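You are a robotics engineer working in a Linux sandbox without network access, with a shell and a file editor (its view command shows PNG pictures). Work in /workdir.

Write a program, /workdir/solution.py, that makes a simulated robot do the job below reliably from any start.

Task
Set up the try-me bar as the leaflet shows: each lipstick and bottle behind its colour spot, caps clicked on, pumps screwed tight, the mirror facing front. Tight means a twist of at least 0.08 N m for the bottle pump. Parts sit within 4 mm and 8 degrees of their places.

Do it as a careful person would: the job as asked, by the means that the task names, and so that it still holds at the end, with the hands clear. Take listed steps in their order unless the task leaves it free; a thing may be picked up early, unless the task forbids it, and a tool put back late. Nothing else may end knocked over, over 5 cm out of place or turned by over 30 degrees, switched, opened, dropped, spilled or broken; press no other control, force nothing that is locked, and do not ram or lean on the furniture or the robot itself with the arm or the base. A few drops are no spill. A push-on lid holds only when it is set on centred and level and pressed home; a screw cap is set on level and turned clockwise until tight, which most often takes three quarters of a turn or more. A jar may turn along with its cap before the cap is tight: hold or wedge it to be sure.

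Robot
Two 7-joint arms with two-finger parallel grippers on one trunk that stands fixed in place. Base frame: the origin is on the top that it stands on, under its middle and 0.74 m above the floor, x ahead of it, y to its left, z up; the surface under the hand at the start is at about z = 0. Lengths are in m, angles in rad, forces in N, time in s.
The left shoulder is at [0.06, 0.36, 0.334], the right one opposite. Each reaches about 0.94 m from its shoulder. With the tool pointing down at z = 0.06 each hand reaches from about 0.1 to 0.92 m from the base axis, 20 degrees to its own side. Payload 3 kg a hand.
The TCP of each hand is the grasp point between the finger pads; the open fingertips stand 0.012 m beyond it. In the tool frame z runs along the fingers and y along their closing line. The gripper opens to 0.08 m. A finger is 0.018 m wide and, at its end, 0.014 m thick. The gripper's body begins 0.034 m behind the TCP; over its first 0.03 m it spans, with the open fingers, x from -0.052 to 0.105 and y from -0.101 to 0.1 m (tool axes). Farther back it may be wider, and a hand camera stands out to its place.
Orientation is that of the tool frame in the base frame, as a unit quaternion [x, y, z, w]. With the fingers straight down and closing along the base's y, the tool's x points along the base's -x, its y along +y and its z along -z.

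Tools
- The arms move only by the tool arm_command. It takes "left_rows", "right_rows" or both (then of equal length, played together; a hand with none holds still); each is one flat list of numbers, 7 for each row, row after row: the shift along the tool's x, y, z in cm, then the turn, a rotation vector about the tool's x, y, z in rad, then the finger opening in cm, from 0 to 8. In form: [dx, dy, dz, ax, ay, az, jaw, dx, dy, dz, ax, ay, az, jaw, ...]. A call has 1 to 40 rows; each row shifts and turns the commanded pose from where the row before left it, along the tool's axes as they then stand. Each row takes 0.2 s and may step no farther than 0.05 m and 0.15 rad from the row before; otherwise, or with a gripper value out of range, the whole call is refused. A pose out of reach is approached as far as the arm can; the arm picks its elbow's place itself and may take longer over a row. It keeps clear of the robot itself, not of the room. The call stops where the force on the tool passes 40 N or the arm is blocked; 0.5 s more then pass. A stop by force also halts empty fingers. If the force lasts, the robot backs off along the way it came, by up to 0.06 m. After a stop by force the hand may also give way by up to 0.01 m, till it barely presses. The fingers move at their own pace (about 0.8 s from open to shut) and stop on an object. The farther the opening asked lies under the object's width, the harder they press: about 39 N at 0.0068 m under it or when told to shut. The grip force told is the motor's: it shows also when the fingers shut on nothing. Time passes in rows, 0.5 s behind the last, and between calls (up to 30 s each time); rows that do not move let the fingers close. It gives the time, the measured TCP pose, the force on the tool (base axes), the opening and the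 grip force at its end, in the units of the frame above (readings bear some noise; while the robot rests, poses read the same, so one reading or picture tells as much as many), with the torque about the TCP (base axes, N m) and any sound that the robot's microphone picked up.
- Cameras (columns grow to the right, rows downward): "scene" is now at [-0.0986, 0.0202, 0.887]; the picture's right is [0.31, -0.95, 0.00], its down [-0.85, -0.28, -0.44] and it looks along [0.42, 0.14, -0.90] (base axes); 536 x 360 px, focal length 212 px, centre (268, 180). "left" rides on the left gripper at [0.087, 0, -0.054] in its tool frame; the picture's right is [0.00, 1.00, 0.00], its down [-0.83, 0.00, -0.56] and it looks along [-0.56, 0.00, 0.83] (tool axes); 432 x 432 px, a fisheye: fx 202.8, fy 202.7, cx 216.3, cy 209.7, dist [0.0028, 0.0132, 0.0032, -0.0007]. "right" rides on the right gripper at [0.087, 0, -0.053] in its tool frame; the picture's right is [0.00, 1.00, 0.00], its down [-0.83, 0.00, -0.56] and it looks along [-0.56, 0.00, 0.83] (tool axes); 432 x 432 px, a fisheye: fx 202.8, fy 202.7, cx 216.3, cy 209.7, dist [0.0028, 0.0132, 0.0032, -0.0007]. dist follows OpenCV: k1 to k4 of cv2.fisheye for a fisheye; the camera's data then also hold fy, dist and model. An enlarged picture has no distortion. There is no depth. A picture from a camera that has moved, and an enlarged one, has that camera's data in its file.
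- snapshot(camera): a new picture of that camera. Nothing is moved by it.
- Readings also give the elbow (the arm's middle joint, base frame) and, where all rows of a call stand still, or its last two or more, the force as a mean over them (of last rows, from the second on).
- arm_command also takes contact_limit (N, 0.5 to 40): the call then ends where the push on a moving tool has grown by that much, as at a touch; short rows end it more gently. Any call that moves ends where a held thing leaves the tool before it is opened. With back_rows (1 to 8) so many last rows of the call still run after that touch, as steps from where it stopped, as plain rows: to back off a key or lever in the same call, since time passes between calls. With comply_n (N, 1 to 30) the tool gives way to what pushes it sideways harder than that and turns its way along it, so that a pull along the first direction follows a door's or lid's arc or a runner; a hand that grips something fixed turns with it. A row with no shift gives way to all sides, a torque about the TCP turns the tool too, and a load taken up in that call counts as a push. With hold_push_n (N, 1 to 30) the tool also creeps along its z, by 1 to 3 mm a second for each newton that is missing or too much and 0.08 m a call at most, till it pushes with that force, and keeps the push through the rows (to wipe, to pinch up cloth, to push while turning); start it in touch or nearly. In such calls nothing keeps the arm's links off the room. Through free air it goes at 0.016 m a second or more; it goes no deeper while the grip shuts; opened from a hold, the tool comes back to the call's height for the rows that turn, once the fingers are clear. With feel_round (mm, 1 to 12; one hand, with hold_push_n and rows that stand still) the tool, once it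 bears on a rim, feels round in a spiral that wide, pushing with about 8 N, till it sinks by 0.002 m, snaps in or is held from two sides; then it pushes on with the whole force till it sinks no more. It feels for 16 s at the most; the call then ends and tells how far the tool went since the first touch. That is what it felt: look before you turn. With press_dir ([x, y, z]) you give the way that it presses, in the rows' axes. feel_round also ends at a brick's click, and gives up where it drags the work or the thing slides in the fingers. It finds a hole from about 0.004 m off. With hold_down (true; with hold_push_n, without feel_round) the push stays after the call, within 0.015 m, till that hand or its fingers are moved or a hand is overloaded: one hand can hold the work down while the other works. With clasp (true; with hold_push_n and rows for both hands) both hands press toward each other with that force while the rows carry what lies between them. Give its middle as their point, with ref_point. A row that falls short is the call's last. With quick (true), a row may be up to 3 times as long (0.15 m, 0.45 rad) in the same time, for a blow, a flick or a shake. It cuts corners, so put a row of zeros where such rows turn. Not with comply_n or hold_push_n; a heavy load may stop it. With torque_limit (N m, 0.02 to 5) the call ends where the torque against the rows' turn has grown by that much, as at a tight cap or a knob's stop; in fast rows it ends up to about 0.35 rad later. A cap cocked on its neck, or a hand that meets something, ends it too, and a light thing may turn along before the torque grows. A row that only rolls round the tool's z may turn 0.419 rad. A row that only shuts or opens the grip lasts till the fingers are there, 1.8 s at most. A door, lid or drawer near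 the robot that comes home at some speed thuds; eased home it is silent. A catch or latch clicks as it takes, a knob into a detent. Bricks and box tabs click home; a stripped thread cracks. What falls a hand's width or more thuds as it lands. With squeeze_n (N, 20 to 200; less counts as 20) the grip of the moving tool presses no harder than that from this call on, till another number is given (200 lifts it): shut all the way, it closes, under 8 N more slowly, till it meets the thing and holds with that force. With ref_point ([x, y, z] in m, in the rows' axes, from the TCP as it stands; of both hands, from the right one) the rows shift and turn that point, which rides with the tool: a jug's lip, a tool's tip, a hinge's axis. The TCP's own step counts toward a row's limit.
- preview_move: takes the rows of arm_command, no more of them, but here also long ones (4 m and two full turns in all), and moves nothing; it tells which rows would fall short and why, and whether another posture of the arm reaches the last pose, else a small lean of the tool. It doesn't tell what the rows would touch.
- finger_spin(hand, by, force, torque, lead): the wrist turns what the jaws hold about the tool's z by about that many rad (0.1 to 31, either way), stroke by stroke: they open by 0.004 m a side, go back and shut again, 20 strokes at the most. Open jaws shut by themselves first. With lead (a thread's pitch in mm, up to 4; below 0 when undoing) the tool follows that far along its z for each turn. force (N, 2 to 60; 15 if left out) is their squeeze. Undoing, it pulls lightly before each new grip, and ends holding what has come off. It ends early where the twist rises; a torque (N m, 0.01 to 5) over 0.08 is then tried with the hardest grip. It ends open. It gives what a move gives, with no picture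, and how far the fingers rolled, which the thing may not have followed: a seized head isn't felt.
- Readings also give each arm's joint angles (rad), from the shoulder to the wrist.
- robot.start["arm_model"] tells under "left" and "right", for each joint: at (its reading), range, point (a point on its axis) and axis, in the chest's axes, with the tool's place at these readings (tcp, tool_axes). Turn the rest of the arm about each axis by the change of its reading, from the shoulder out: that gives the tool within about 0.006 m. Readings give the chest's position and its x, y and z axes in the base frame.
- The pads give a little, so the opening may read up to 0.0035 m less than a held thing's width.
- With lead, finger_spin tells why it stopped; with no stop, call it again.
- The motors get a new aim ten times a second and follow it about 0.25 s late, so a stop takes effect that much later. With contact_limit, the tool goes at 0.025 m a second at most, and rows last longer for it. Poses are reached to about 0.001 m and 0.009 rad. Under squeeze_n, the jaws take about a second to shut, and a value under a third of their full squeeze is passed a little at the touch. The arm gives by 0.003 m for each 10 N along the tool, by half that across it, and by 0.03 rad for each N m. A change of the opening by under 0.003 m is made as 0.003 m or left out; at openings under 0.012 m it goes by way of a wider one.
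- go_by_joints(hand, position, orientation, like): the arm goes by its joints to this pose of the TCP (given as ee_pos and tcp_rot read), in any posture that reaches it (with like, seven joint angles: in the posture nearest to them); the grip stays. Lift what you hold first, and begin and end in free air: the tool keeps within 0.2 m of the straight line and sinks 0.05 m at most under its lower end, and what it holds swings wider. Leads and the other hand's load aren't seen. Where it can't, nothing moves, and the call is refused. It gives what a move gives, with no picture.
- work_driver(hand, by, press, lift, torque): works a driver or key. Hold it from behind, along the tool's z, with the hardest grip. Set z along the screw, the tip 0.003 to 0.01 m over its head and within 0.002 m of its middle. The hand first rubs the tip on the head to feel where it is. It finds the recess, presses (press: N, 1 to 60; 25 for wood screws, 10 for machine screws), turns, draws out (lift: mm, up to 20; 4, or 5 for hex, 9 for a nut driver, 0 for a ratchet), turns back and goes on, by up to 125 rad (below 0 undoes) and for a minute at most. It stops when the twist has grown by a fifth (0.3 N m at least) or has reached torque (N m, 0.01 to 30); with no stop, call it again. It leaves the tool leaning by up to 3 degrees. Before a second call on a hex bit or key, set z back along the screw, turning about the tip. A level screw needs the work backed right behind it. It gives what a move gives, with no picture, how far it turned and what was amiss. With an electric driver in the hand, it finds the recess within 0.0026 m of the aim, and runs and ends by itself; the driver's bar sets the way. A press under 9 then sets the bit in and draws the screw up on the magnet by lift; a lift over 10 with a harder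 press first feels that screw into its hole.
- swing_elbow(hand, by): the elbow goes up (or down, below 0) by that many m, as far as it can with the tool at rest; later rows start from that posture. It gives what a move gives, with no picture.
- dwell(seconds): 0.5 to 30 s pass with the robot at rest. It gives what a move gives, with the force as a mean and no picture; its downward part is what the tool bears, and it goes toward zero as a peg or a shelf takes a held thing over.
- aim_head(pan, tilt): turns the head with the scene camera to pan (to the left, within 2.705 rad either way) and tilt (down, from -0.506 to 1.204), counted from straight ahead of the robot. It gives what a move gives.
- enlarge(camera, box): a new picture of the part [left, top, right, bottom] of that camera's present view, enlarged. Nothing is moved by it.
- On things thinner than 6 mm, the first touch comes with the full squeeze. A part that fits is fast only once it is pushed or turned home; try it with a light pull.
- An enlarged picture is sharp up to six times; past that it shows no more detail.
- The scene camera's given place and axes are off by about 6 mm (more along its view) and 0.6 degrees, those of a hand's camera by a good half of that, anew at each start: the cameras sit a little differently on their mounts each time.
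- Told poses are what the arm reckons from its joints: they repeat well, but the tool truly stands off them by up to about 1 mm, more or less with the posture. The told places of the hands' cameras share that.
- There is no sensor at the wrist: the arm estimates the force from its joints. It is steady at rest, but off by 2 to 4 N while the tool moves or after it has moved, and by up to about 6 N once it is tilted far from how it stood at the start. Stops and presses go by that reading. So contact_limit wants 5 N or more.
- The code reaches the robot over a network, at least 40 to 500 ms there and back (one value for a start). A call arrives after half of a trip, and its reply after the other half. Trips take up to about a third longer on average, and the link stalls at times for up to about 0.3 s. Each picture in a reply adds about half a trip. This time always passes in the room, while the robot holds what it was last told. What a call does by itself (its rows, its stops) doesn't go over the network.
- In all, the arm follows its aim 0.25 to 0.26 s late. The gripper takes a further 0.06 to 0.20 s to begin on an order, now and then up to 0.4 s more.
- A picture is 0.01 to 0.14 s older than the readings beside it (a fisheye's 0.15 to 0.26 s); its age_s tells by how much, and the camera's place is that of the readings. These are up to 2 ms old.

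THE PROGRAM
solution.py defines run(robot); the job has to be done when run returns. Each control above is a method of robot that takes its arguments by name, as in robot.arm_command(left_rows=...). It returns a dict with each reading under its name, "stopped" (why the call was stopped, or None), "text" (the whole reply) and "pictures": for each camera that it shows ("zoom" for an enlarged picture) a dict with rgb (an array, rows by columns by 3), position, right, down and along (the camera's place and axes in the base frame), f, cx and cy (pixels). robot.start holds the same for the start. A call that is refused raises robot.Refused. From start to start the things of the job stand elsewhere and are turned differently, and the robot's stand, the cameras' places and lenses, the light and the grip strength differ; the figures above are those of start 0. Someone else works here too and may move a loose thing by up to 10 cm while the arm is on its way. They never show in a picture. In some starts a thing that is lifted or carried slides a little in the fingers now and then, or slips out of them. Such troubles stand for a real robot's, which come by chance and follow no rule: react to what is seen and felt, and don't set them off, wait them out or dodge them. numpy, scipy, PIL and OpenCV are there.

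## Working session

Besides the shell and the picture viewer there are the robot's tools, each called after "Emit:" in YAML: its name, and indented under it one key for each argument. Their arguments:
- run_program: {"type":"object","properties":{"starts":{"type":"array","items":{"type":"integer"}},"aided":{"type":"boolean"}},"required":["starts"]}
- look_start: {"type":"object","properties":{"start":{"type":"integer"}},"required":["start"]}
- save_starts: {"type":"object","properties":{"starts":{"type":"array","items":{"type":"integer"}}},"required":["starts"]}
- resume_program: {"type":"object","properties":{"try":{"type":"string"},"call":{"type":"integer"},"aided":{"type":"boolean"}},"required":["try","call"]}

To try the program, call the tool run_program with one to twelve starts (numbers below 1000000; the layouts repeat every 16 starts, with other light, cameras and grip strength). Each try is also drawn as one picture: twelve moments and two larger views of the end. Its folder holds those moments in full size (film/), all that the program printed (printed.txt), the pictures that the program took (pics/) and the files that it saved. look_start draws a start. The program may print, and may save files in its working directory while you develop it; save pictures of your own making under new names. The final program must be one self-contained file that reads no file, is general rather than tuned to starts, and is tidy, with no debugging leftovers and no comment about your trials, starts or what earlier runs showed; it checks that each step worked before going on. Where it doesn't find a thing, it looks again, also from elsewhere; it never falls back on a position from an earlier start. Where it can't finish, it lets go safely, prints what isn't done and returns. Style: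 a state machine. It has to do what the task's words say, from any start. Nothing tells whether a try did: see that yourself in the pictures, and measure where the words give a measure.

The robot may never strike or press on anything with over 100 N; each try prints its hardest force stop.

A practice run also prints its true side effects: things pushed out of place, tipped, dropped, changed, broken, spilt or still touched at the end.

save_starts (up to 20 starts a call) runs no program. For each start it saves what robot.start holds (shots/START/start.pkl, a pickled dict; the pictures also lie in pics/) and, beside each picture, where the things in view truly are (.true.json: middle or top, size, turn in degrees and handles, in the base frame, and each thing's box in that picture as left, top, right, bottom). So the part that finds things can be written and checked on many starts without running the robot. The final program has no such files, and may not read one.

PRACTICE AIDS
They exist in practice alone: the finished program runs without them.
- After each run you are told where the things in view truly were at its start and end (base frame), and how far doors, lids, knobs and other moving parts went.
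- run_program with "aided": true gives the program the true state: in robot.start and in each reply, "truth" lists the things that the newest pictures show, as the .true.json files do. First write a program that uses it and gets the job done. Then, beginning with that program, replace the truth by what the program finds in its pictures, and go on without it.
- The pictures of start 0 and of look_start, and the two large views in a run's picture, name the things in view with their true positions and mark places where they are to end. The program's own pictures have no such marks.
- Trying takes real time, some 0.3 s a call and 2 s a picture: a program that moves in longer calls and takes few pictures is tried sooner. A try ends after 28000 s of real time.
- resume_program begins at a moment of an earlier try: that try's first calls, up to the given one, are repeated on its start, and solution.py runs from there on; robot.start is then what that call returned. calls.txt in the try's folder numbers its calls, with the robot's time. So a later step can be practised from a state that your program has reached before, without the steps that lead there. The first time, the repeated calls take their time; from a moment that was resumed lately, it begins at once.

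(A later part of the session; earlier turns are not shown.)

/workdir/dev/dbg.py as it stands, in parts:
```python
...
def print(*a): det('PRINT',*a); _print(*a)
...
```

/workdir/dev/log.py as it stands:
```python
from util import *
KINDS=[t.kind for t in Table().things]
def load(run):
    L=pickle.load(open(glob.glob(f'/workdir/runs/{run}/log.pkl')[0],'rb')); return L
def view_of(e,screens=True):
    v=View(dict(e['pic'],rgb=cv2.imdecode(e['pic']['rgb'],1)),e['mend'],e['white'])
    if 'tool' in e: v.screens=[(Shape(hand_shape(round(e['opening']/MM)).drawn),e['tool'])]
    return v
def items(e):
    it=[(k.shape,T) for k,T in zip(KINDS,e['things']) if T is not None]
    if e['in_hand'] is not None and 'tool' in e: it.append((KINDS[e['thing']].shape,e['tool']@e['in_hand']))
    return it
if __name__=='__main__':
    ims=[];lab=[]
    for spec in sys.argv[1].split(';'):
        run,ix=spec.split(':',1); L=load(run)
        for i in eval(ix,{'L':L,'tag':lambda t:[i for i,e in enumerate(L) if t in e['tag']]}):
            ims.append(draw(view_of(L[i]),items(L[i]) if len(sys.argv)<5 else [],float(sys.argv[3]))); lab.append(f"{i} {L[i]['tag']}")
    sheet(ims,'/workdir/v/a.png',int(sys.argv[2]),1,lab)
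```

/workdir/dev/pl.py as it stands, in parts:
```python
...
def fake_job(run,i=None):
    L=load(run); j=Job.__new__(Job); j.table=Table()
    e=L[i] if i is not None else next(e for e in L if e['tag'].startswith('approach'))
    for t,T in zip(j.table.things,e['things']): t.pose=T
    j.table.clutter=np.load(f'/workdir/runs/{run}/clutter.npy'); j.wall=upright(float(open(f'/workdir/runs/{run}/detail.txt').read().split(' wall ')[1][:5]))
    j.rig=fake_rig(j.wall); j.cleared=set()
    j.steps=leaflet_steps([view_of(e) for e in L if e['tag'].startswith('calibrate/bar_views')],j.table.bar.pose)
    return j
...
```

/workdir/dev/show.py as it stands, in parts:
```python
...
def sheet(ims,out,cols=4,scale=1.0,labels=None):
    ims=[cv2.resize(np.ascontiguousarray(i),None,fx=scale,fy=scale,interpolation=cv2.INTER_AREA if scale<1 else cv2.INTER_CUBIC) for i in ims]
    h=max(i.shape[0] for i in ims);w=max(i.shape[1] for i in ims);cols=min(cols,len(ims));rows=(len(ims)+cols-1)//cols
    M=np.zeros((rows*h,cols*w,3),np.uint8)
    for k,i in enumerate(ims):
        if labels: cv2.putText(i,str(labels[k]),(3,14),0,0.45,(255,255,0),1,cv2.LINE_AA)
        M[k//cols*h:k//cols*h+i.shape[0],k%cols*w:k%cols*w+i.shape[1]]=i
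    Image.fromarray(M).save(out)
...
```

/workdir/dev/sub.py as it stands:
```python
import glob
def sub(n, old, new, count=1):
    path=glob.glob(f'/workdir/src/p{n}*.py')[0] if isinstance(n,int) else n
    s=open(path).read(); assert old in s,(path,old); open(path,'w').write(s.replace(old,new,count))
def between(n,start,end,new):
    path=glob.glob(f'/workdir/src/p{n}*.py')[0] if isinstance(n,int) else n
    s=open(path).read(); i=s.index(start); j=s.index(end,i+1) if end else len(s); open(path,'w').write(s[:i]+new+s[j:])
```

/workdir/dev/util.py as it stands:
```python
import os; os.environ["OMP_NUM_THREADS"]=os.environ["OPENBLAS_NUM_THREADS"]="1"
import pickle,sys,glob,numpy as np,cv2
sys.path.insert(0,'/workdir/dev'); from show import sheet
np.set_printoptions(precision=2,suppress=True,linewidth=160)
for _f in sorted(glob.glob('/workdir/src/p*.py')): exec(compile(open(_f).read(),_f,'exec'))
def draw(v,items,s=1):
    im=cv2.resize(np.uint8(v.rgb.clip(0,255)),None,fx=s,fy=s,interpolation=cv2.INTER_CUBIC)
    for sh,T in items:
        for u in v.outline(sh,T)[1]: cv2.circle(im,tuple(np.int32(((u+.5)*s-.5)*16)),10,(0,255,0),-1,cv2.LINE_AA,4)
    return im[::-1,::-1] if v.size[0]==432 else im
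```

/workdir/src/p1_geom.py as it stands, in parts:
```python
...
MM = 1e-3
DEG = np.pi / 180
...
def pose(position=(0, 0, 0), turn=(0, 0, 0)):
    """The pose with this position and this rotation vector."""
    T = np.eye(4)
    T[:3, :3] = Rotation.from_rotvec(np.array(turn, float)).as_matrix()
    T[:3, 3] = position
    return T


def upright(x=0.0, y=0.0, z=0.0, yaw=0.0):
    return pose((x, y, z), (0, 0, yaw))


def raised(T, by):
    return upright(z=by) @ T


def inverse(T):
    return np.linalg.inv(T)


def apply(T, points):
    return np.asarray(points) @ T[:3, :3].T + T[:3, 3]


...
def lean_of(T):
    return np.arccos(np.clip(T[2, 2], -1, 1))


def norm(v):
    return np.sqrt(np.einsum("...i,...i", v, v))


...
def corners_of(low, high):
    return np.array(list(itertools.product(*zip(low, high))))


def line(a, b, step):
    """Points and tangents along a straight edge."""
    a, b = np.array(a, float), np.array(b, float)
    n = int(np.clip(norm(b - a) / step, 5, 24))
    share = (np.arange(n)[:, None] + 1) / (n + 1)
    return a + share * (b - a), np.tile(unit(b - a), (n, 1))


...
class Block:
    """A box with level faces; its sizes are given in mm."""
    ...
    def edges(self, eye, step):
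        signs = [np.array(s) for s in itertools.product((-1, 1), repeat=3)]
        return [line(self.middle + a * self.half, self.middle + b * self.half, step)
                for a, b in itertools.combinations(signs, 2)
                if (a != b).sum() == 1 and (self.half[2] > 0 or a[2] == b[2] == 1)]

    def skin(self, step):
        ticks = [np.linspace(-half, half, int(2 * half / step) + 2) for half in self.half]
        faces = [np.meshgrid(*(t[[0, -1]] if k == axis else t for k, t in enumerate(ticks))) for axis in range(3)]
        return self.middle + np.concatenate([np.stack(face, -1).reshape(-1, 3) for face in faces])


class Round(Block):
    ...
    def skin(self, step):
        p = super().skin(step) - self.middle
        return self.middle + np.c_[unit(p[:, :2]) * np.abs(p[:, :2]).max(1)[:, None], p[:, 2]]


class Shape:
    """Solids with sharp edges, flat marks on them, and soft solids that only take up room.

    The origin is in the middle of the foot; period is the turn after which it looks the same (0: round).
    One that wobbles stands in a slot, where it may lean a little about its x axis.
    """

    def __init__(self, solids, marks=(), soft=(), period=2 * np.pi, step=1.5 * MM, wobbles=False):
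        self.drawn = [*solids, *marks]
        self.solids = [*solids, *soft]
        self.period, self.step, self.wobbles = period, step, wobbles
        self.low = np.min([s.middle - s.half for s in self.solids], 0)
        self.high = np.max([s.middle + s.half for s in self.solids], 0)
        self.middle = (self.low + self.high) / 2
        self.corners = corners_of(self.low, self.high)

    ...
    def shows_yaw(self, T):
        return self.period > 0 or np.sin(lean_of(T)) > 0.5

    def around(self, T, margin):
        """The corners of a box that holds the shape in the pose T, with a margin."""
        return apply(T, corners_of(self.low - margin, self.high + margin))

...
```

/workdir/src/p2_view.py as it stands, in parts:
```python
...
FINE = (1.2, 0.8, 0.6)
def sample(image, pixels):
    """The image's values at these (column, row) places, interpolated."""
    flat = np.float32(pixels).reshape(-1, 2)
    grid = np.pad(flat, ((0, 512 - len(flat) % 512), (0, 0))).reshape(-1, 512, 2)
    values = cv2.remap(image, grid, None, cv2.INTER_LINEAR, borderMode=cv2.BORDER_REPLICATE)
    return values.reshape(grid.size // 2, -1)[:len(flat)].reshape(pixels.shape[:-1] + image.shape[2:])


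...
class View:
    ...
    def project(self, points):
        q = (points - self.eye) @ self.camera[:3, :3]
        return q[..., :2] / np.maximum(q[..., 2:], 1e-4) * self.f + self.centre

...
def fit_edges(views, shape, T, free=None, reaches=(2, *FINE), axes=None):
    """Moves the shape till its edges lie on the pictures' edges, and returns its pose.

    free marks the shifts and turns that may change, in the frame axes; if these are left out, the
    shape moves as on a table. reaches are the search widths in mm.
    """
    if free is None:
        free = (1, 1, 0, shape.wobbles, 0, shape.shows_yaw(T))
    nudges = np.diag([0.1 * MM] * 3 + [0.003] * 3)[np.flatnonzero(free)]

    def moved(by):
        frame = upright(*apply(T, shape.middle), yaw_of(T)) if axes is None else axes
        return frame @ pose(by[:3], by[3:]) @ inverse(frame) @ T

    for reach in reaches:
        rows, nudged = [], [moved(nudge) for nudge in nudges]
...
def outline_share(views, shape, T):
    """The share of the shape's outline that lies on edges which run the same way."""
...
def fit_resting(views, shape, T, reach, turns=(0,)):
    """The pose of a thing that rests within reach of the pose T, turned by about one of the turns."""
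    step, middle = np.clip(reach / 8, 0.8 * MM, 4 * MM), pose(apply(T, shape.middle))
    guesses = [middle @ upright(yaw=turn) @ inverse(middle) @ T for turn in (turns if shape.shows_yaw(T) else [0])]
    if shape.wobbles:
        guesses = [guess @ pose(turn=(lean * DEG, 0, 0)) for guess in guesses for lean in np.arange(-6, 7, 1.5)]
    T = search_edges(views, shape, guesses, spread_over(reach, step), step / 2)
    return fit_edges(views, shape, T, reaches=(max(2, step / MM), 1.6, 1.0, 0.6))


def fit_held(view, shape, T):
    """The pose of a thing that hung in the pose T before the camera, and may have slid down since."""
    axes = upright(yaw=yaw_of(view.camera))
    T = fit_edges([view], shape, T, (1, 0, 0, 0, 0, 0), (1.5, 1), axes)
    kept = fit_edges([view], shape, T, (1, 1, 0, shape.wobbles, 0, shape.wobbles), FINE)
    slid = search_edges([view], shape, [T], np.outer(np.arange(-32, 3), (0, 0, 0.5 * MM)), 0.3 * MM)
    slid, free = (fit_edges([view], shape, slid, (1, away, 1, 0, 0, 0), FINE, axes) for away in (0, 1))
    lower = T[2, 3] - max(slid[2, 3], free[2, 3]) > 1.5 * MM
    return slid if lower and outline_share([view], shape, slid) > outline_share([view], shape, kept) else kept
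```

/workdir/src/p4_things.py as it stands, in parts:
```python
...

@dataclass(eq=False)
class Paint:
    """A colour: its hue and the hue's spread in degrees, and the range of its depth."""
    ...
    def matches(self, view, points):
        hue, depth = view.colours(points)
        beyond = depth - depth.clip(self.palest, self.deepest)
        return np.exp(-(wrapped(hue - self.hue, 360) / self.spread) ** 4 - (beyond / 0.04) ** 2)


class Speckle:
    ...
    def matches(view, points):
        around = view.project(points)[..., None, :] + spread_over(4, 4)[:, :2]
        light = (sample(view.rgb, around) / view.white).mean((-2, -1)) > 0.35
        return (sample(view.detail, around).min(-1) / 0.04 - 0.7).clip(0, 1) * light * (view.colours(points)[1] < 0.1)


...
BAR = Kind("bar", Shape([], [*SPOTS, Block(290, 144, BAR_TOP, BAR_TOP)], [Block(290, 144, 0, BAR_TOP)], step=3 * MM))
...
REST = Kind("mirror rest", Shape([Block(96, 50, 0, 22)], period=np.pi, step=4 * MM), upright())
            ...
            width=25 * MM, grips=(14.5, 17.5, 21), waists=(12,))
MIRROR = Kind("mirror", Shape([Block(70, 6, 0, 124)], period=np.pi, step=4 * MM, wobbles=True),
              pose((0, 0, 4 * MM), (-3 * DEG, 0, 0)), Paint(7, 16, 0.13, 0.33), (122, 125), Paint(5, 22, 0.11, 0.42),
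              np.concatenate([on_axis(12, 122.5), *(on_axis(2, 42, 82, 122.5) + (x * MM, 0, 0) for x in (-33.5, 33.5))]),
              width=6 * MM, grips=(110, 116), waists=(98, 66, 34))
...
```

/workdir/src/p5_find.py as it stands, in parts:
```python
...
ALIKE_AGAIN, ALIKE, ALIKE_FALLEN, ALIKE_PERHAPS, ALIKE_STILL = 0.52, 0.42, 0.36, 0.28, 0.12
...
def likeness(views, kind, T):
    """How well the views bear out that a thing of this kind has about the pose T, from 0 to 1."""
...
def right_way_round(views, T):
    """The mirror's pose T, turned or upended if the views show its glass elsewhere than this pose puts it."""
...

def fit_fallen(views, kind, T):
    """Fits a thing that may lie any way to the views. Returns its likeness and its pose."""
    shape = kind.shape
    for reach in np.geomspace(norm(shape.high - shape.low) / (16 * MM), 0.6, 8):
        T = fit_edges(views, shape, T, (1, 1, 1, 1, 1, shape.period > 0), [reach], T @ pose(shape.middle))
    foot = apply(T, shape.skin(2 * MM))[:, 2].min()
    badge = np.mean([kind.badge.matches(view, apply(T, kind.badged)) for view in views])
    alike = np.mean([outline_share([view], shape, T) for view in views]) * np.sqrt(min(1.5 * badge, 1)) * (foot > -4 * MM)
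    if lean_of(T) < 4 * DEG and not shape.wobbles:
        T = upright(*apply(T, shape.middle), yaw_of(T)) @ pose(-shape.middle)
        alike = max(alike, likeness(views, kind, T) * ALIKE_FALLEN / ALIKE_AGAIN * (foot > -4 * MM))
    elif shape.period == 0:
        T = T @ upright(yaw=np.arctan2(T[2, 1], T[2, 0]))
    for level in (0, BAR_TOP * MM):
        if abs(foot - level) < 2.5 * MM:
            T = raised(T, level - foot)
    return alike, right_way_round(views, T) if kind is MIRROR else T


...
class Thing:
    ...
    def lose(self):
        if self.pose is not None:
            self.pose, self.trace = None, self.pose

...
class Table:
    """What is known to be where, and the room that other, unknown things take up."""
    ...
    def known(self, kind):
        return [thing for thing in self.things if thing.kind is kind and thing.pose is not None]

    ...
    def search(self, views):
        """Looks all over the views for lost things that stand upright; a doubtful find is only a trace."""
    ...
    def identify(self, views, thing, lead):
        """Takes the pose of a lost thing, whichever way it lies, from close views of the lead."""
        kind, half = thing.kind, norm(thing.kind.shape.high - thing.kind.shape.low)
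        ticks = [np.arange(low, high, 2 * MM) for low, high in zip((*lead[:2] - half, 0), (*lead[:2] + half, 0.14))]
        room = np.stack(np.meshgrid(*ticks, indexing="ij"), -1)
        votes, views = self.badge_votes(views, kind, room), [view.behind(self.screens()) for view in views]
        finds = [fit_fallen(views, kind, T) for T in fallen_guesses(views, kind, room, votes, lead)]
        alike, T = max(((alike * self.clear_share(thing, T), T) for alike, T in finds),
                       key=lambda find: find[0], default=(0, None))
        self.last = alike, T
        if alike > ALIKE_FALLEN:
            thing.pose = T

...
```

```bash
cd /workdir; dmesg 2>/dev/null | tail -5 | cut -c1-200; grep -n -A8 "^== t=378.9" runs/028_start63/detail.txt | cut -c1-230; grep -n -A14 "^== t=338.0" runs/028_start55/detail.txt | cut -c1-230; grep -n -A12 "^== t=1158.9" runs/028_start53/detail.txt | cut -c1-230; grep -A3 "^== t=877.0" runs/028_start53/detail.txt | cut -c1-500;  cat dev/fp2.py; cd dev; python3 log.py "028_start55:[78,80,41,45,46,47,48]+tag('inspect')[:2];028_start63:[45,46,50]" 4 0.9
```

```text
31:== t=378.9 mirror->bed right cost 74.4 h34 tilt90 w70 at [305. 328.] cpu 10.9 FALLEN 91 lean 1/0 to [224. 324.  25.]
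32-  close#49 reach share 0.58 [4.6 3.2 0.8][ 0.  -1.7 -0.1]
33-  close#50 reach share 0.56 [-0.5  0.7  0.3][-0.   0.5 -0.6]
34-    t=421.1 r {'contact': 6} p=[337.  306.1  19.2] F=[-0.3, 1.2, 1.2] o=80.1/0.1 TOUCH 
35-    t=422.2 r {'contact': 9} p=[336.5 305.3  19.2] F=[0.2, 0.4, 4.2] o=79.8/0.0  
36-PRINT reach: the hand met something beside the mirror
37-    t=425.7 r {'squeeze': 200} p=[336.1 306.  197.6] F=[-0.9, 1.0, -1.0] o=80.1/0.0  
38-  seen#63 bar 0.94
39-  seen#63 mirror 0.29
19:== t=338.0 mirror->rest left cost 34.3 h34 tilt58 w6 at [367. 171.] cpu 2.7 FALLEN 90 lean 32/58 to [356. 326.   4.]
20-  close#46 reach share 0.83 [-0.2  0.4 -0. ][-0.1 -0.3  0.2]
21-    t=371.2 l {'contact': 6} p=[380.8 200.6  58.7] F=[0.5, -0.8, 1.1] o=15.9/0.1  
22-    t=377.0 l {'squeeze': 200} p=[381.  202.1  57. ] F=[1.1, -0.4, 1.1] o=5.7/36.8  
23-  grip#47 [-0.8 -0.4  0.1][ 0. -0.  0.]
24-      true-nominal (cam,y,up) [-0.4  0.4 -0.3] tilt 0 nominal tilt 0.3
25-  load#48 [-0.   0.2 -0. ][-0.4  0.   0.4]
26-  bar#49 share 0.00 
27-PRINT seat: the mirror rest is not where it was
28-    t=388.9 l {'squeeze': 200} p=[363.3 346.1  76.2] F=[1.1, -0.2, 0.7] o=5.7/37.4  
29-      true-nominal (cam,y,up) [-0.7  0.4  0. ] tilt 0 nominal tilt 0.3
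30-  load#50 [-0.   0.2 -0. ][-0.4  0.   0.4]
31-  bar#51 share 0.00 
32-PRINT seat: the mirror rest is not where it was
33-    t=392.6 l {'squeeze': 200} p=[363.1 345.8  76.2] F=[0.8, -1.0, -0.7] o=5.7/36.8  
120:== t=1158.9 mirror->bed left cost 62.8 h34 tilt74 w70 at [383. 351.] cpu 5.9 FALLEN 90 lean 16/16 to [360. 468.   3.]
121-  close#127 reach share 0.53 [3.5 1.2 0.7][-0.  -3.3 -0.1]
122-    t=1206.5 l {'contact': 6} p=[416.9 353.5  38.6] F=[-1.0, 0.6, -0.4] o=79.9/0.1  
123-    t=1213.5 l {'squeeze': 200} p=[417.8 353.6  35.5] F=[-1.6, 0.8, -0.2] o=69.3/33.9  
124-  grip#128 [-2.8 -0.5  1.4][ 0. -0.  0.]
125-    t=1222.7 l {'contact': 6} p=[360.6 505.4  15.4] F=[-1.0, 1.5, 1.1] o=69.3/33.9 TOUCH 
126-  short -0.7
127-    t=1224.1 l {'squeeze': 200} p=[360.6 505.4  15.4] F=[-1.1, 1.3, 0.3] o=79.9/0.2  
128-  round#129+4 mirror lead [360 530   3] like 0.57 at [360.5 532.5   7.3] lean 90 axis [-0.01  1.   -0.01] cpu 5
129-  TRUE tes.mir[360. 532.   3.]/90
130-== t=1243.4 plum lipstick->aside left cost 84.9 h41 tilt24 w20 at [293. 386.] cpu 12.5
131-  close#134 reach share 0.84 [ 0.5 -0.1  0.2][ 0.2 -0.  -0.5]
132-    t=1290.0 l {'contact': 6} p=[293.1 386.3  41.1] F=[-1.9, 0.4, 0.9] o=29.7/0.0  
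== t=877.0 mirror->rest right cost 59.5 h98 tilt50 w70 at [517. 386.] cpu 0.6 FALLEN 90 lean 40/50 to [465. 357.   4.]
  PREVIEW right hand would fall short: row 15, 16, 17 (row 15: the arm is stretched; short by 0.001 m and 0.087 rad; another posture of the arm reaches the last pose)
  UNREACHABLE right [0.72 1.23 1.37] rows 21
  TRUE tes.mir[463. 353.  25.]/90
from fplan import *
import re
def cases(pat):
    out=[]
    for d in sorted(glob.glob(f'/workdir/runs/{pat}/detail.txt')):
        run=d.split('/')[-2]; seen=set()
        for m in re.finditer(r'round#(\d+)\+(\d) (.*?) lead .*? like (\S+) at .* lean (\d+)',open(d).read()):
            if float(m[4])>.36 and int(m[5])>7 and (m[3] not in seen or m[3] in('cap','pump')): out.append((run,int(m[1])+int(m[2]),m[3])); seen.add(m[3])
    return out
def play(c):
    run,i,name=c; j=fake_job(run,i); t0=time.time()
    for p in j.places:
        for t in j.table.known(p.kind):
            if norm((t.pose-j.seat_of(p))[:3,3])<.008: p.thing=t; p.done=True
    o=f'{run[9:]}#{i} {name}: '
    for _ in range(9):
        if not any(t.fallen for t in j.wanted(j.places)): break
        try: j.choose()
        except Setback as x: o+=' NONE'; break
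        p=j.plan
        if p is None: break
        o+=' '+say(p)+'|'
        if not p.place.kind: p.thing.moves+=1; p.thing.pose=p.goal
        else: p.place.thing=p.thing; p.place.done=True; p.thing.pose=j.seat_of(p.place)
    print(o,f'{time.time()-t0:.0f}s',flush=True)
if __name__=='__main__':
    import multiprocessing as mp
    cv2.setNumThreads(1); cs=cases(sys.argv[1])
    if len(sys.argv)>2: cs=[c for c in cs if any(a in f'{c[0][9:]}#{c[1]} {c[2]}' for a in sys.argv[2:])]
    mp.Pool(2).map(play,cs,1)
```

View /workdir/v/a.png

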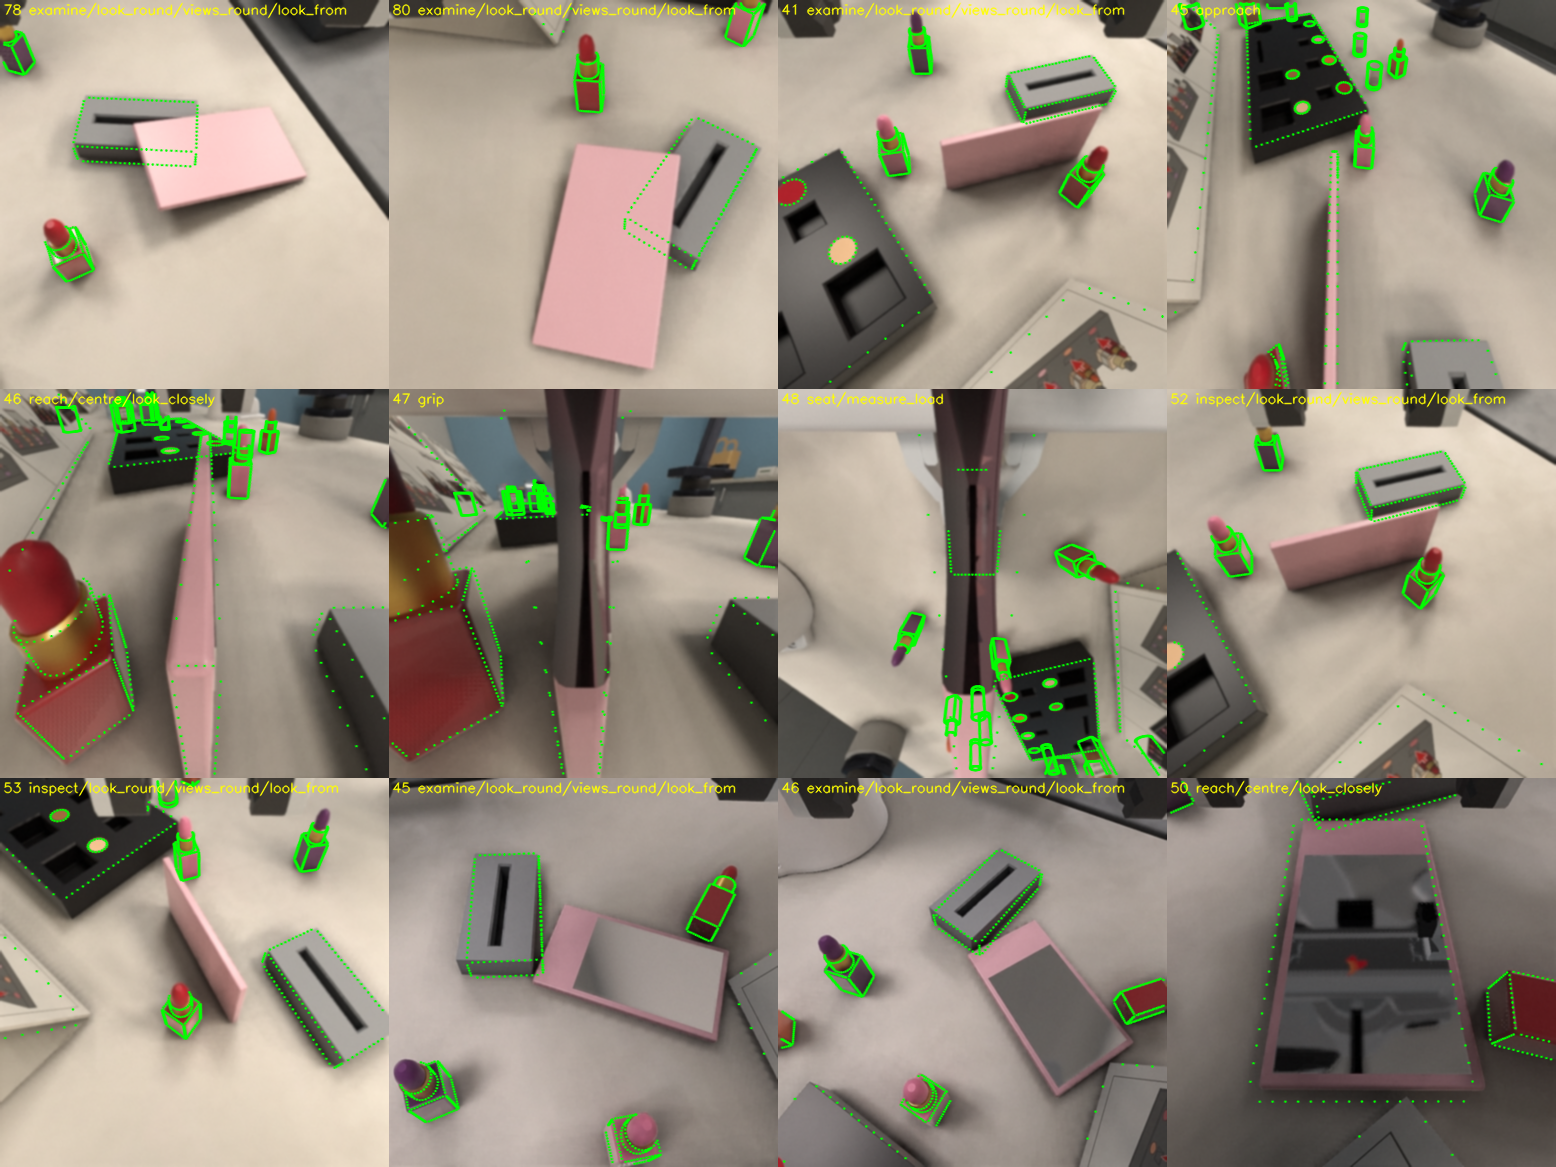

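```bash
cd /workdir/dev; cat > m1.py <<'EOF'
from pl import *
import resource
j=fake_job('028_start63',49); L=load('028_start63'); th=j.table.known(MIRROR)[0]; T=th.pose
V=[view_of(e) for e in L[45:48]+L[48:51]+L[64:66]]
print(T)
# flatten
a=np.arctan2(T[1,2],T[0,2]); F=upright(*apply(T,MIRROR.shape.middle)[:2],.003,a-np.pi/2*np.sign(-T[2,1]))@pose(turn=(np.sign(T[2,1])*np.pi/2,0,0))@pose(-MIRROR.shape.middle); print(F)
F=fit_edges(V[:3],MIRROR.shape,F,(1,1,0,0,0,1),axes=upright(*apply(F,MIRROR.shape.middle))); print(apply(F,MIRROR.shape.middle)/MM)
ims=[]
for v in V[:6]:
    g=np.stack(np.meshgrid(np.arange(-42,42,.25),[-3],np.arange(131,-7,-.25),indexing='ij'),-1)[:,0].transpose(1,0,2)*MM
    im=np.uint8(sample(v.rgb,v.project(apply(F,g))).clip(0,255)).copy(); t=np.log(im+25.)
    gx=norm(np.diff(t[100:380].mean(0),axis=0)); gz=norm(np.diff(t[:,80:260].mean(1),axis=0))
    from scipy.signal import find_peaks
    print('x',[(-42+.25*i+.125,round(gx[i],2)) for i in find_peaks(gx,.025,distance=4)[0] if abs(-42+.25*i)>26],'z',[(131-.25*i-.125,round(gz[i],2)) for i in find_peaks(gz,.025,distance=4)[0] if not 30<131-.25*i<114])
    cv2.rectangle(im,(28,28),(28+280,28+496),(0,255,0),1); ims.append(im)
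sheet(ims,'/workdir/v/a.png',6,1)
print('rss',resource.getrusage(0).ru_maxrss/1e3)
th.lose(); j.table.identify(V[:4],th,np.array([.305,.305,.004])); print('rss',resource.getrusage(0).ru_maxrss/1e3)
EOF
python3 m1.py | sed 's/np.float64//g'
```

```text
[[-0.49 -0.02  0.87  0.31]
 [-0.87 -0.   -0.49  0.33]
 [ 0.01 -1.   -0.02  0.01]
 [ 0.    0.    0.    1.  ]]
[[-0.49  0.    0.87  0.31]
 [-0.87 -0.   -0.49  0.33]
 [ 0.   -1.    0.    0.  ]
 [ 0.    0.    0.    1.  ]]
[359.15 297.42   3.  ]
x [((-34.875), (0.05)), ((-31.625), (0.05)), ((34.875), (0.11)), ((38.625), (0.03))] z [((127.625), (0.04)), ((126.375), (0.05)), ((124.125), (0.18)), ((120.625), (0.09)), ((27.375), (0.09)), ((-0.375), (0.16))]
x [((-34.625), (0.04)), ((-31.125), (0.07)), ((30.625), (0.11)), ((34.625), (0.08))] z [((126.375), (0.08)), ((124.625), (0.2)), ((27.375), (0.11)), ((-0.375), (0.14))]
x [((-36.625), (0.05)), ((-34.875), (0.11)), ((-31.125), (0.11)), ((30.375), (0.22)), ((34.125), (0.07))] z [((126.125), (0.15)), ((124.625), (0.2)), ((120.125), (0.12)), ((27.125), (0.13)), ((-0.625), (0.16))]
x [((-37.125), (0.04)), ((-34.875), (0.08)), ((-31.125), (0.08)), ((30.375), (0.15)), ((34.375), (0.06))] z [((125.875), (0.11)), ((124.125), (0.2)), ((119.875), (0.12)), ((118.375), (0.05)), ((28.125), (0.12)), ((27.125), (0.12)), ((-1.125), (0.14))]
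x [((-35.125), (0.09)), ((-34.125), (0.03)), ((-31.375), (0.19)), ((-29.625), (0.03)), ((-27.125), (0.03)), ((27.375), (0.03)), ((30.375), (0.14)), ((34.125), (0.13)), ((37.625), (0.04))] z [((128.875), (0.03)), ((127.375), (0.05)), ((124.625), (0.18)), ((123.625), (0.13)), ((120.375), (0.24)), ((117.125), (0.05)), ((114.375), (0.06)), ((27.375), (0.07)), ((-0.375), (0.2))]
x [((-34.625), (0.09)), ((-33.625), (0.03)), ((-31.125), (0.11)), ((-30.125), (0.06)), ((30.625), (0.1)), ((34.375), (0.13)), ((37.625), (0.05))] z [((128.875), (0.03)), ((127.375), (0.05)), ((124.625), (0.2)), ((123.625), (0.13)), ((120.375), (0.11)), ((119.375), (0.06)), ((114.125), (0.06)), ((27.375), (0.07)), ((0.375), (0.2)), ((-1.125), (0.04))]
rss 238.24
rss 401.528
```

View /workdir/v/a.png

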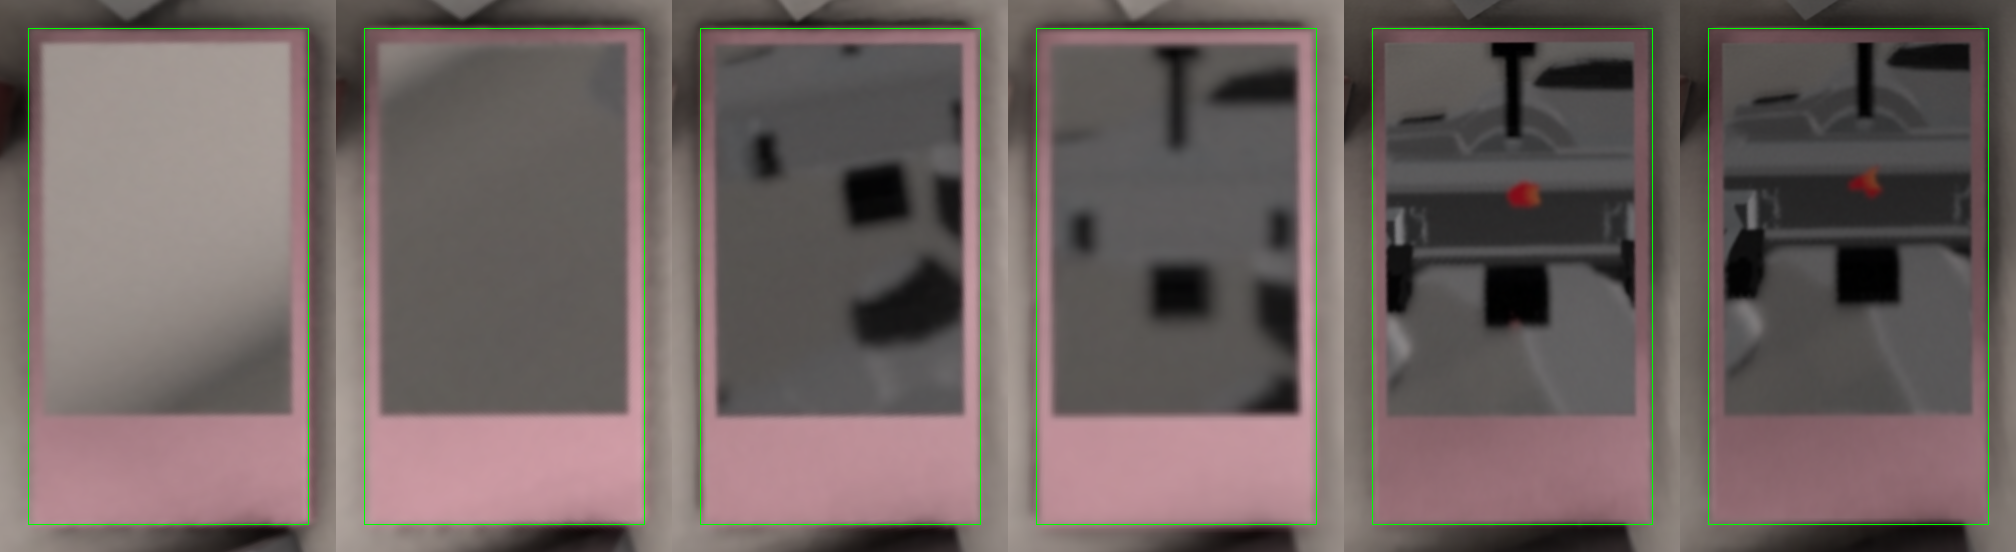

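```bash
cd /workdir/dev; cat falls.py; cat fplan.py; cat mc.py; ls cases | wc -l
```

```text
import sys,re,glob
f=lambda s:re.sub(r'\s+',' ',s).replace('[ ','[').replace(' ]',']').replace('. ',' ').replace('.]',']')
for run in sorted(glob.glob(f'/workdir/runs/{sys.argv[1]}/detail.txt')):
    print('#'+run.split('/')[-2]); last=''
    for l in open(run):
        if l.startswith('==') and ('FALLEN' in l or '->aside' in l): print(' ',f(l[3:]).replace('cost ','c').replace('FALLEN ','F'))
        elif 'round#' in l: print('     ',f(re.sub(r'axis.*','',l)))
        elif 'UNREACH' in l: print('     ',f(l))
        elif 'PRINT' in l and 'carry: lost' not in l and l!=last: print('   ',f(l[6:])[:110]); last=l
from fall import *
import util
def job_of(f):
    r=pickle.load(open(f,'rb')); n=f.split('/')[-1].split('_'); run=f'{n[0]}_start{int(n[1])}'
    j=Job.__new__(Job); j.table=Table()
    for t,T in zip(j.table.things,r): t.pose=T
    j.table.clutter=np.load(f'/workdir/runs/{run}/clutter.npy'); c=j.table.clutter; j.table.clutter=c[(c[:,1]<-.3)&(np.abs((c[:,2]/MM-27+.01)%15)<.02)]
    j.wall=upright(float(open(f'/workdir/runs/{run}/detail.txt').read().split(' wall ')[1][:5])); j.rig=fake_rig(j.wall)
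    util.spot_order=lambda v,b,k,s:k; j.steps=leaflet_steps(None,j.table.bar.pose)
    for p in j.places:
        for t in j.table.known(p.kind):
            if norm((t.pose-j.seat_of(p))[:3,3])<.008: p.thing=t; p.done=True
    return j,j.table.things[r[-1]]
def say(p):
    k=p.thing.kind; return f"{k.name[:3]}{'' if p.place.kind else (' ROLL',' PUSH')[p.place is PUSHED]+str(np.int32((p.goal-p.thing.pose)[:2,3]/MM)) if p.place in(ROLLED,PUSHED) else '_' if lean_of(p.goal)>1 else '*'}{p.arm.side[0].upper()}{p.cost:.0f} lean{lean_of(p.thing.pose@p.hold@DOWN)/DEG:.0f}/{lean_of(p.goal@p.hold@DOWN)/DEG:.0f} h{p.hold[2,3]/MM:.0f} w{p.width/MM:.0f}"
def one(f):
    j,th=job_of(f); t0=time.time()
    if th.pose is None or not th.fallen or th not in j.loose_things(): return
    places=[p for p in j.places if p.kind is th.kind and not p.thing]
    plans=next(filter(None,itertools.chain(j.righting_plans(th,places),(list(shifting_plans(j.rig.arms,j.relief(th),th)) for _ in [0]),(j.clearing_plans(th) for _ in [0]))),None)
    print(f[10:-4],round(lean_of(th.pose)/DEG),say(min(plans,key=lambda p:p.cost)) if plans else 'NONE',f'{time.time()-t0:.0f}s',flush=True)
if __name__=='__main__':
    import multiprocessing as mp
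    cv2.setNumThreads(1); print({k.name:len(holds(k)) for k in KINDS if k.grips})
    mp.Pool(2).map(one,sorted([f for a in sys.argv[1:] for f in glob.glob(f'cases/*{a}*.res')],key=lambda f:f.split('_')[-1]),1)
# Monte Carlo: a thing falls somewhere near its way; does the planner get it up?
from fp2 import *
from sim import truth_job
def trial(a,only=False):
    s,seed=a; R=np.random.RandomState(seed); t0=time.time()
    j=fake_job(f'021_start{s}'); k=R.choice(14,p=np.array([1,1,1,1,1.5,2.5,1,1,1,1,.5,.5,.5,.5])/14)
    for p in j.places[:k]:
        ts=[t for t in j.loose_things() if t.kind is p.kind]
        if not ts: return
        p.thing=ts[0]; p.done=True; p.thing.pose=j.seat_of(p)
    p=j.places[k]; ts=[t for t in j.loose_things() if t.kind is p.kind]
    if not ts: return
    th=ts[0]; rel=j.relief(th); skin=th.kind.shape.skin(.003); T0=th.pose
    for _ in range(200):
        u=R.rand()*.7; c=(1-u)*T0[:2,3]+u*j.seat_of(p)[:2,3]+R.randn(2)*.05
        T=upright(*c,0,R.rand()*6.3)@pose((0,0,th.kind.width/2),(R.choice([-1,1])*np.pi/2,0,0))@pose(-th.kind.shape.middle)
        up=rel.sunk(apply(T,skin))[0]
        if up<.002: break
        if abs(up-.032)<.002 and rel.sunk(apply(T,[th.kind.shape.solids[0].middle]))[0]>0: T=raised(T,.032); break
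    else: return
    th.pose=T; o=f'{s},{seed} {th.kind.name[:3]}{np.int32(apply(T,th.kind.shape.middle)/MM)}:'
    if only: return j,th
    for _ in range(12):
        if not any(t.fallen for t in j.wanted(j.places)): break
        try: j.choose()
        except Setback as x: o+=' NONE'; break
        p=j.plan
        if p is None: break
        o+=' '+say(p).split(' lean')[0]
        if not p.place.kind: p.thing.moves+=1; p.thing.pose=p.goal
        else: p.place.thing=p.thing; p.place.done=True; p.thing.pose=j.seat_of(p.place)
    else: o+=' LONG'
    print(o,f'{time.time()-t0:.0f}s',flush=True); return j,th
if __name__=='__main__':
    import multiprocessing as mp
    cv2.setNumThreads(1); S=[0,3,5,6,7,9,11,12,13,14,15]
    def f(a): trial(a)
    mp.Pool(2).map(f,[(S[n%11],n) for n in eval(sys.argv[1])],1)
108
```

```bash
cd /workdir/dev; cat > idf.py <<'EOF'
# replays identify on logged falls and compares with the truth
from pl import *
import re
def cases(pats):
    out=[]
    for d in sorted(f for p in pats for f in glob.glob(f'/workdir/runs/{p}/detail.txt')):
        run=d.split('/')[-2]; L=open(d).read().split('\n'); seen=set()
        for i,l in enumerate(L):
            m=re.search(r'round#(\d+)\+(\d) (.*?) lead \[(.*?)\] like (\S+) at \[(.*?)\] lean (\d+)',l)
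            if not m: continue
            nxt=next((x for x in L[i+1:] if 'TRUE' in x or x.startswith('==')),'')
            lead=np.array(m[4].split(),float); key=m[3].split()[-1][:3]
            for t in re.finditer(r'(\w+)\.(\w+)\[(.*?)\]/(\d+)',nxt):
                c=np.array(t[3].split(),float)
                if t[2]==key and norm(c[:2]-lead[:2])<(90 if key=='mir' else 50) and (key not in('lip','bot') or t[1]==m[3][:3]) and str(c) not in seen:
                    seen.add(str(c)); out.append((run,int(m[1]),int(m[2]),m[3],lead*MM,c,int(t[4]),float(m[5]),np.array(m[6].split(),float),int(m[7])))
    return out
def one(c):
    run,i,n,name,lead,true,tilt,like0,at0,lean0=c; L=load(run); tb=Table(); t0=time.time()
    for t,T in zip(tb.things,L[i]['things']): t.pose=T
    th=next(t for t in tb.things if t.kind.name==name and t.pose is None)
    tb.identify([view_of(e) for e in L[i:i+n]],th,lead); a,T=tb.last
    e=apply(T,th.kind.shape.middle)/MM-true
    return name,run[:3]+run[9:],i,true,tilt,like0,at0-true,lean0,a,e,lean_of(T)/DEG,time.time()-t0
if __name__=='__main__':
    import multiprocessing as mp
    cv2.setNumThreads(1); cs=[c for c in cases(sys.argv[1].split(',')) if re.search(sys.argv[2],c[3])]
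    R=mp.Pool(2).map(one,cs,1)
    for name,run,i,true,tilt,l0,e0,n0,a,e,n,dt in sorted(R,key=lambda r:r[0].split()[-1]):
        if len(sys.argv)<4 or norm(e)>2 or abs(n-tilt)>3 or a<.42: print(f'{name[:6]} {run}#{i} {np.int32(true)}/{tilt} was {l0:.2f} {np.round(e0,1)}/{n0} now {a:.2f} {np.round(e,1)}/{n:.0f} {dt:.0f}s')
    print(len(R),'mean err was',np.mean([norm(r[6]) for r in R]),'now',np.mean([norm(r[9]) for r in R]))
EOF
cat > ed12.py <<'EOF'
from sub import *
sub(1,'''        signs = [np.array(s) for s in itertools.product((-1, 1), repeat=3)]
        return [line(self.middle + a * self.half, self.middle + b * self.half, step)
                for a, b in itertools.combinations(signs, 2)
                if (a != b).sum() == 1 and (self.half[2] > 0 or a[2] == b[2] == 1)]
''','''        corners = np.unique(corners_of(self.middle - self.half, self.middle + self.half), axis=0)
        return [line(a, b, step) for a, b in itertools.combinations(corners, 2) if (a != b).sum() == 1]
''')
sub(1,'''    One that wobbles stands in a slot, where it may lean a little about its x axis.''','''    One that is slotted stands in a slot, where it may lean a little about its x axis.''')
sub(1,'''step=1.5 * MM, wobbles=False):''','''step=1.5 * MM, slotted=False):''')
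sub(1,'''self.period, self.step, self.wobbles = period, step, wobbles''','''self.period, self.step, self.slotted = period, step, slotted''')
sub(1,'''    def around(self''','''    def wobbles(self, T):
        return self.slotted and abs(T[2, 2]) > 0.98

    def around(self''')
sub(2,'''(1, 1, 0, shape.wobbles, 0, shape.shows_yaw(T))''','''(1, 1, 0, shape.wobbles(T), 0, shape.shows_yaw(T))''')
sub(2,'''    if shape.wobbles:''','''    if shape.wobbles(T):''')
sub(2,'''(1, 1, 0, shape.wobbles, 0, shape.wobbles)''','''(1, 1, 0, shape.slotted, 0, shape.slotted)''')
sub(4,'''Shape([Block(70, 6, 0, 124)], period=np.pi, step=4 * MM, wobbles=True),''','''Shape([Block(69.6, 6, 0, 124.6)], [Block(61.8, 0, 27.7, 120.7, y=-3)], period=np.pi, step=4 * MM, slotted=True),''')
between(5,'''def fit_fallen(''','''@dataclass(eq=False)
class Thing''','''def settled(shape, T):
    """The pose T, made level if it nearly is, and put down on the table, the rest or the bar if it is near one."""
    steepest = max(np.concatenate([T[:3, :3].T, -T[:3, :3].T]), key=lambda axis: axis[2])
    if steepest[2] > np.cos(4 * DEG):
        middle = pose(apply(T, shape.middle))
        T = middle @ pose(turn=np.cross(steepest, (0, 0, 1))) @ inverse(middle) @ T
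    foot = apply(T, shape.skin(2 * MM))[:, 2].min()
    rise = min((level - foot for level in (0, REST.shape.high[2], BAR.shape.high[2])), key=abs)
    return raised(T, rise) if abs(rise) < 5 * MM else T


def fit_fallen(views, kind, T):
    """Fits a thing that may lie any way to the views. Returns its likeness and its pose."""
    def share(T):
        return np.mean([outline_share([view], shape, T) for view in views])

    shape = kind.shape
    for k, reach in enumerate(np.geomspace(norm(shape.high - shape.low) / (16 * MM), 0.6, 8)):
        T = fit_edges(views, shape, T, (1, 1, 1, 1, 1, shape.period > 0), [reach], T @ pose(shape.middle))
        if kind is MIRROR and k % 3 == 1:
            T = right_way_round(views, T)
    if shape.period == 0:
        T = T @ upright(yaw=np.arctan2(T[2, 1], T[2, 0]))
    level = fit_edges(views, shape, settled(shape, T), reaches=(4, 2.5, *FINE) if kind is MIRROR else FINE)
    if share(level) > share(T) - 0.05:
        T = level
    badge = np.mean([kind.badge.matches(view, apply(T, kind.badged)) for view in views])
    alike = share(T) * np.sqrt(min(1.5 * badge, 1))
    if lean_of(T) < 4 * DEG:
        alike = max(alike, likeness(views, kind, T) * ALIKE_FALLEN / ALIKE_AGAIN)
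    return alike * (apply(T, shape.skin(2 * MM))[:, 2].min() > -4 * MM), T


''')
sub(5,'''        ticks = [np.arange(low, high, 2 * MM) for low, high''','''        cell = max(half / 42, 2 * MM)
        ticks = [np.arange(low, high, cell) for low, high''')
EOF
python3 ed12.py; time python3 idf.py "024*,028*" mirror
```

```text
mirror 02433#80 [259 584   3]/90 was 0.73 [-0.2  1.   1. ]/90 now 0.75 [-0.3  0.8 -1.4]/90 11s
mirror 02435#75 [427 278   3]/90 was 0.69 [ 0.2 -0.1  0.5]/90 now 0.67 [ 0.2 -0.3  0. ]/90 8s
mirror 02436#166 [497 306  15]/101 was 0.61 [-0.1 -1.4  0.1]/100 now 0.76 [ 0.  -1.5 -0.3]/101 7s
mirror 02436#174 [479 526   3]/90 was 0.70 [ 0.1 -1.6  0.2]/90 now 0.78 [ 0.2 -1.7 -1.1]/90 5s
mirror 02442#128 [327 309   3]/90 was 0.71 [ 1.1 -0.3  0.7]/90 now 0.73 [ 1.1 -0.3 -0.7]/90 18s
mirror 02848#57 [500 425  14]/94 was 0.68 [-0.8 -0.2  0.1]/94 now 0.80 [-0.5 -0.3 -0.2]/94 8s
mirror 02848#64 [414 467  25]/90 was 0.71 [-0.3 -0.1 -0.5]/90 now 0.83 [-0.3 -0.3  0. ]/90 7s
mirror 02849#61 [395 343  14]/90 was 0.72 [ 0.2 -0.5 -1.1]/91 now 0.86 [-0.2 -0.4 -1.3]/90 7s
mirror 02853#82 [417 278  16]/102 was 0.70 [ 1.4 -0.2  0.3]/102 now 0.75 [ 1.3 -0.2 -0.4]/77 11s
mirror 02853#89 [464 355  25]/90 was 0.61 [ 1.1  0.  -0.9]/90 now 0.65 [ 1.  -0.1 -0.7]/90 17s
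mirror 02853#96 [463 353  25]/90 was 0.65 [ 1.2 -0.6 -0.9]/90 now 0.66 [ 1.  -0.6 -0.7]/90 17s
mirror 02853#122 [443 357  25]/90 was 0.65 [ 1.3 -0.1 -0.7]/90 now 0.72 [ 1.4 -0.3  0. ]/90 9s
mirror 02853#129 [360 532   3]/90 was 0.57 [0.5 0.5 4.3]/90 now 0.76 [ 0.5  0.2 -0.7]/90 6s
mirror 02855#41 [393 227  35]/90 was 0.68 [-1.1  1.   0. ]/90 now 0.69 [-1.2  0.8 -0.2]/90 8s
mirror 02855#78 [405 379  20]/103 was 0.70 [-1.6 -0.4 -0.2]/77 now 0.69 [-1.5 -0.4 -0.7]/77 10s
mirror 02863#45 [360 298   3]/90 was 0.70 [-0.6 -0.7  1.7]/91 now 0.83 [-0.8 -0.4  0. ]/90 8s
16 mean err was 1.5240976473617531 now 1.2301534129626712
real	1m20.542s
user	2m32.666s
sys	0m1.251s
```

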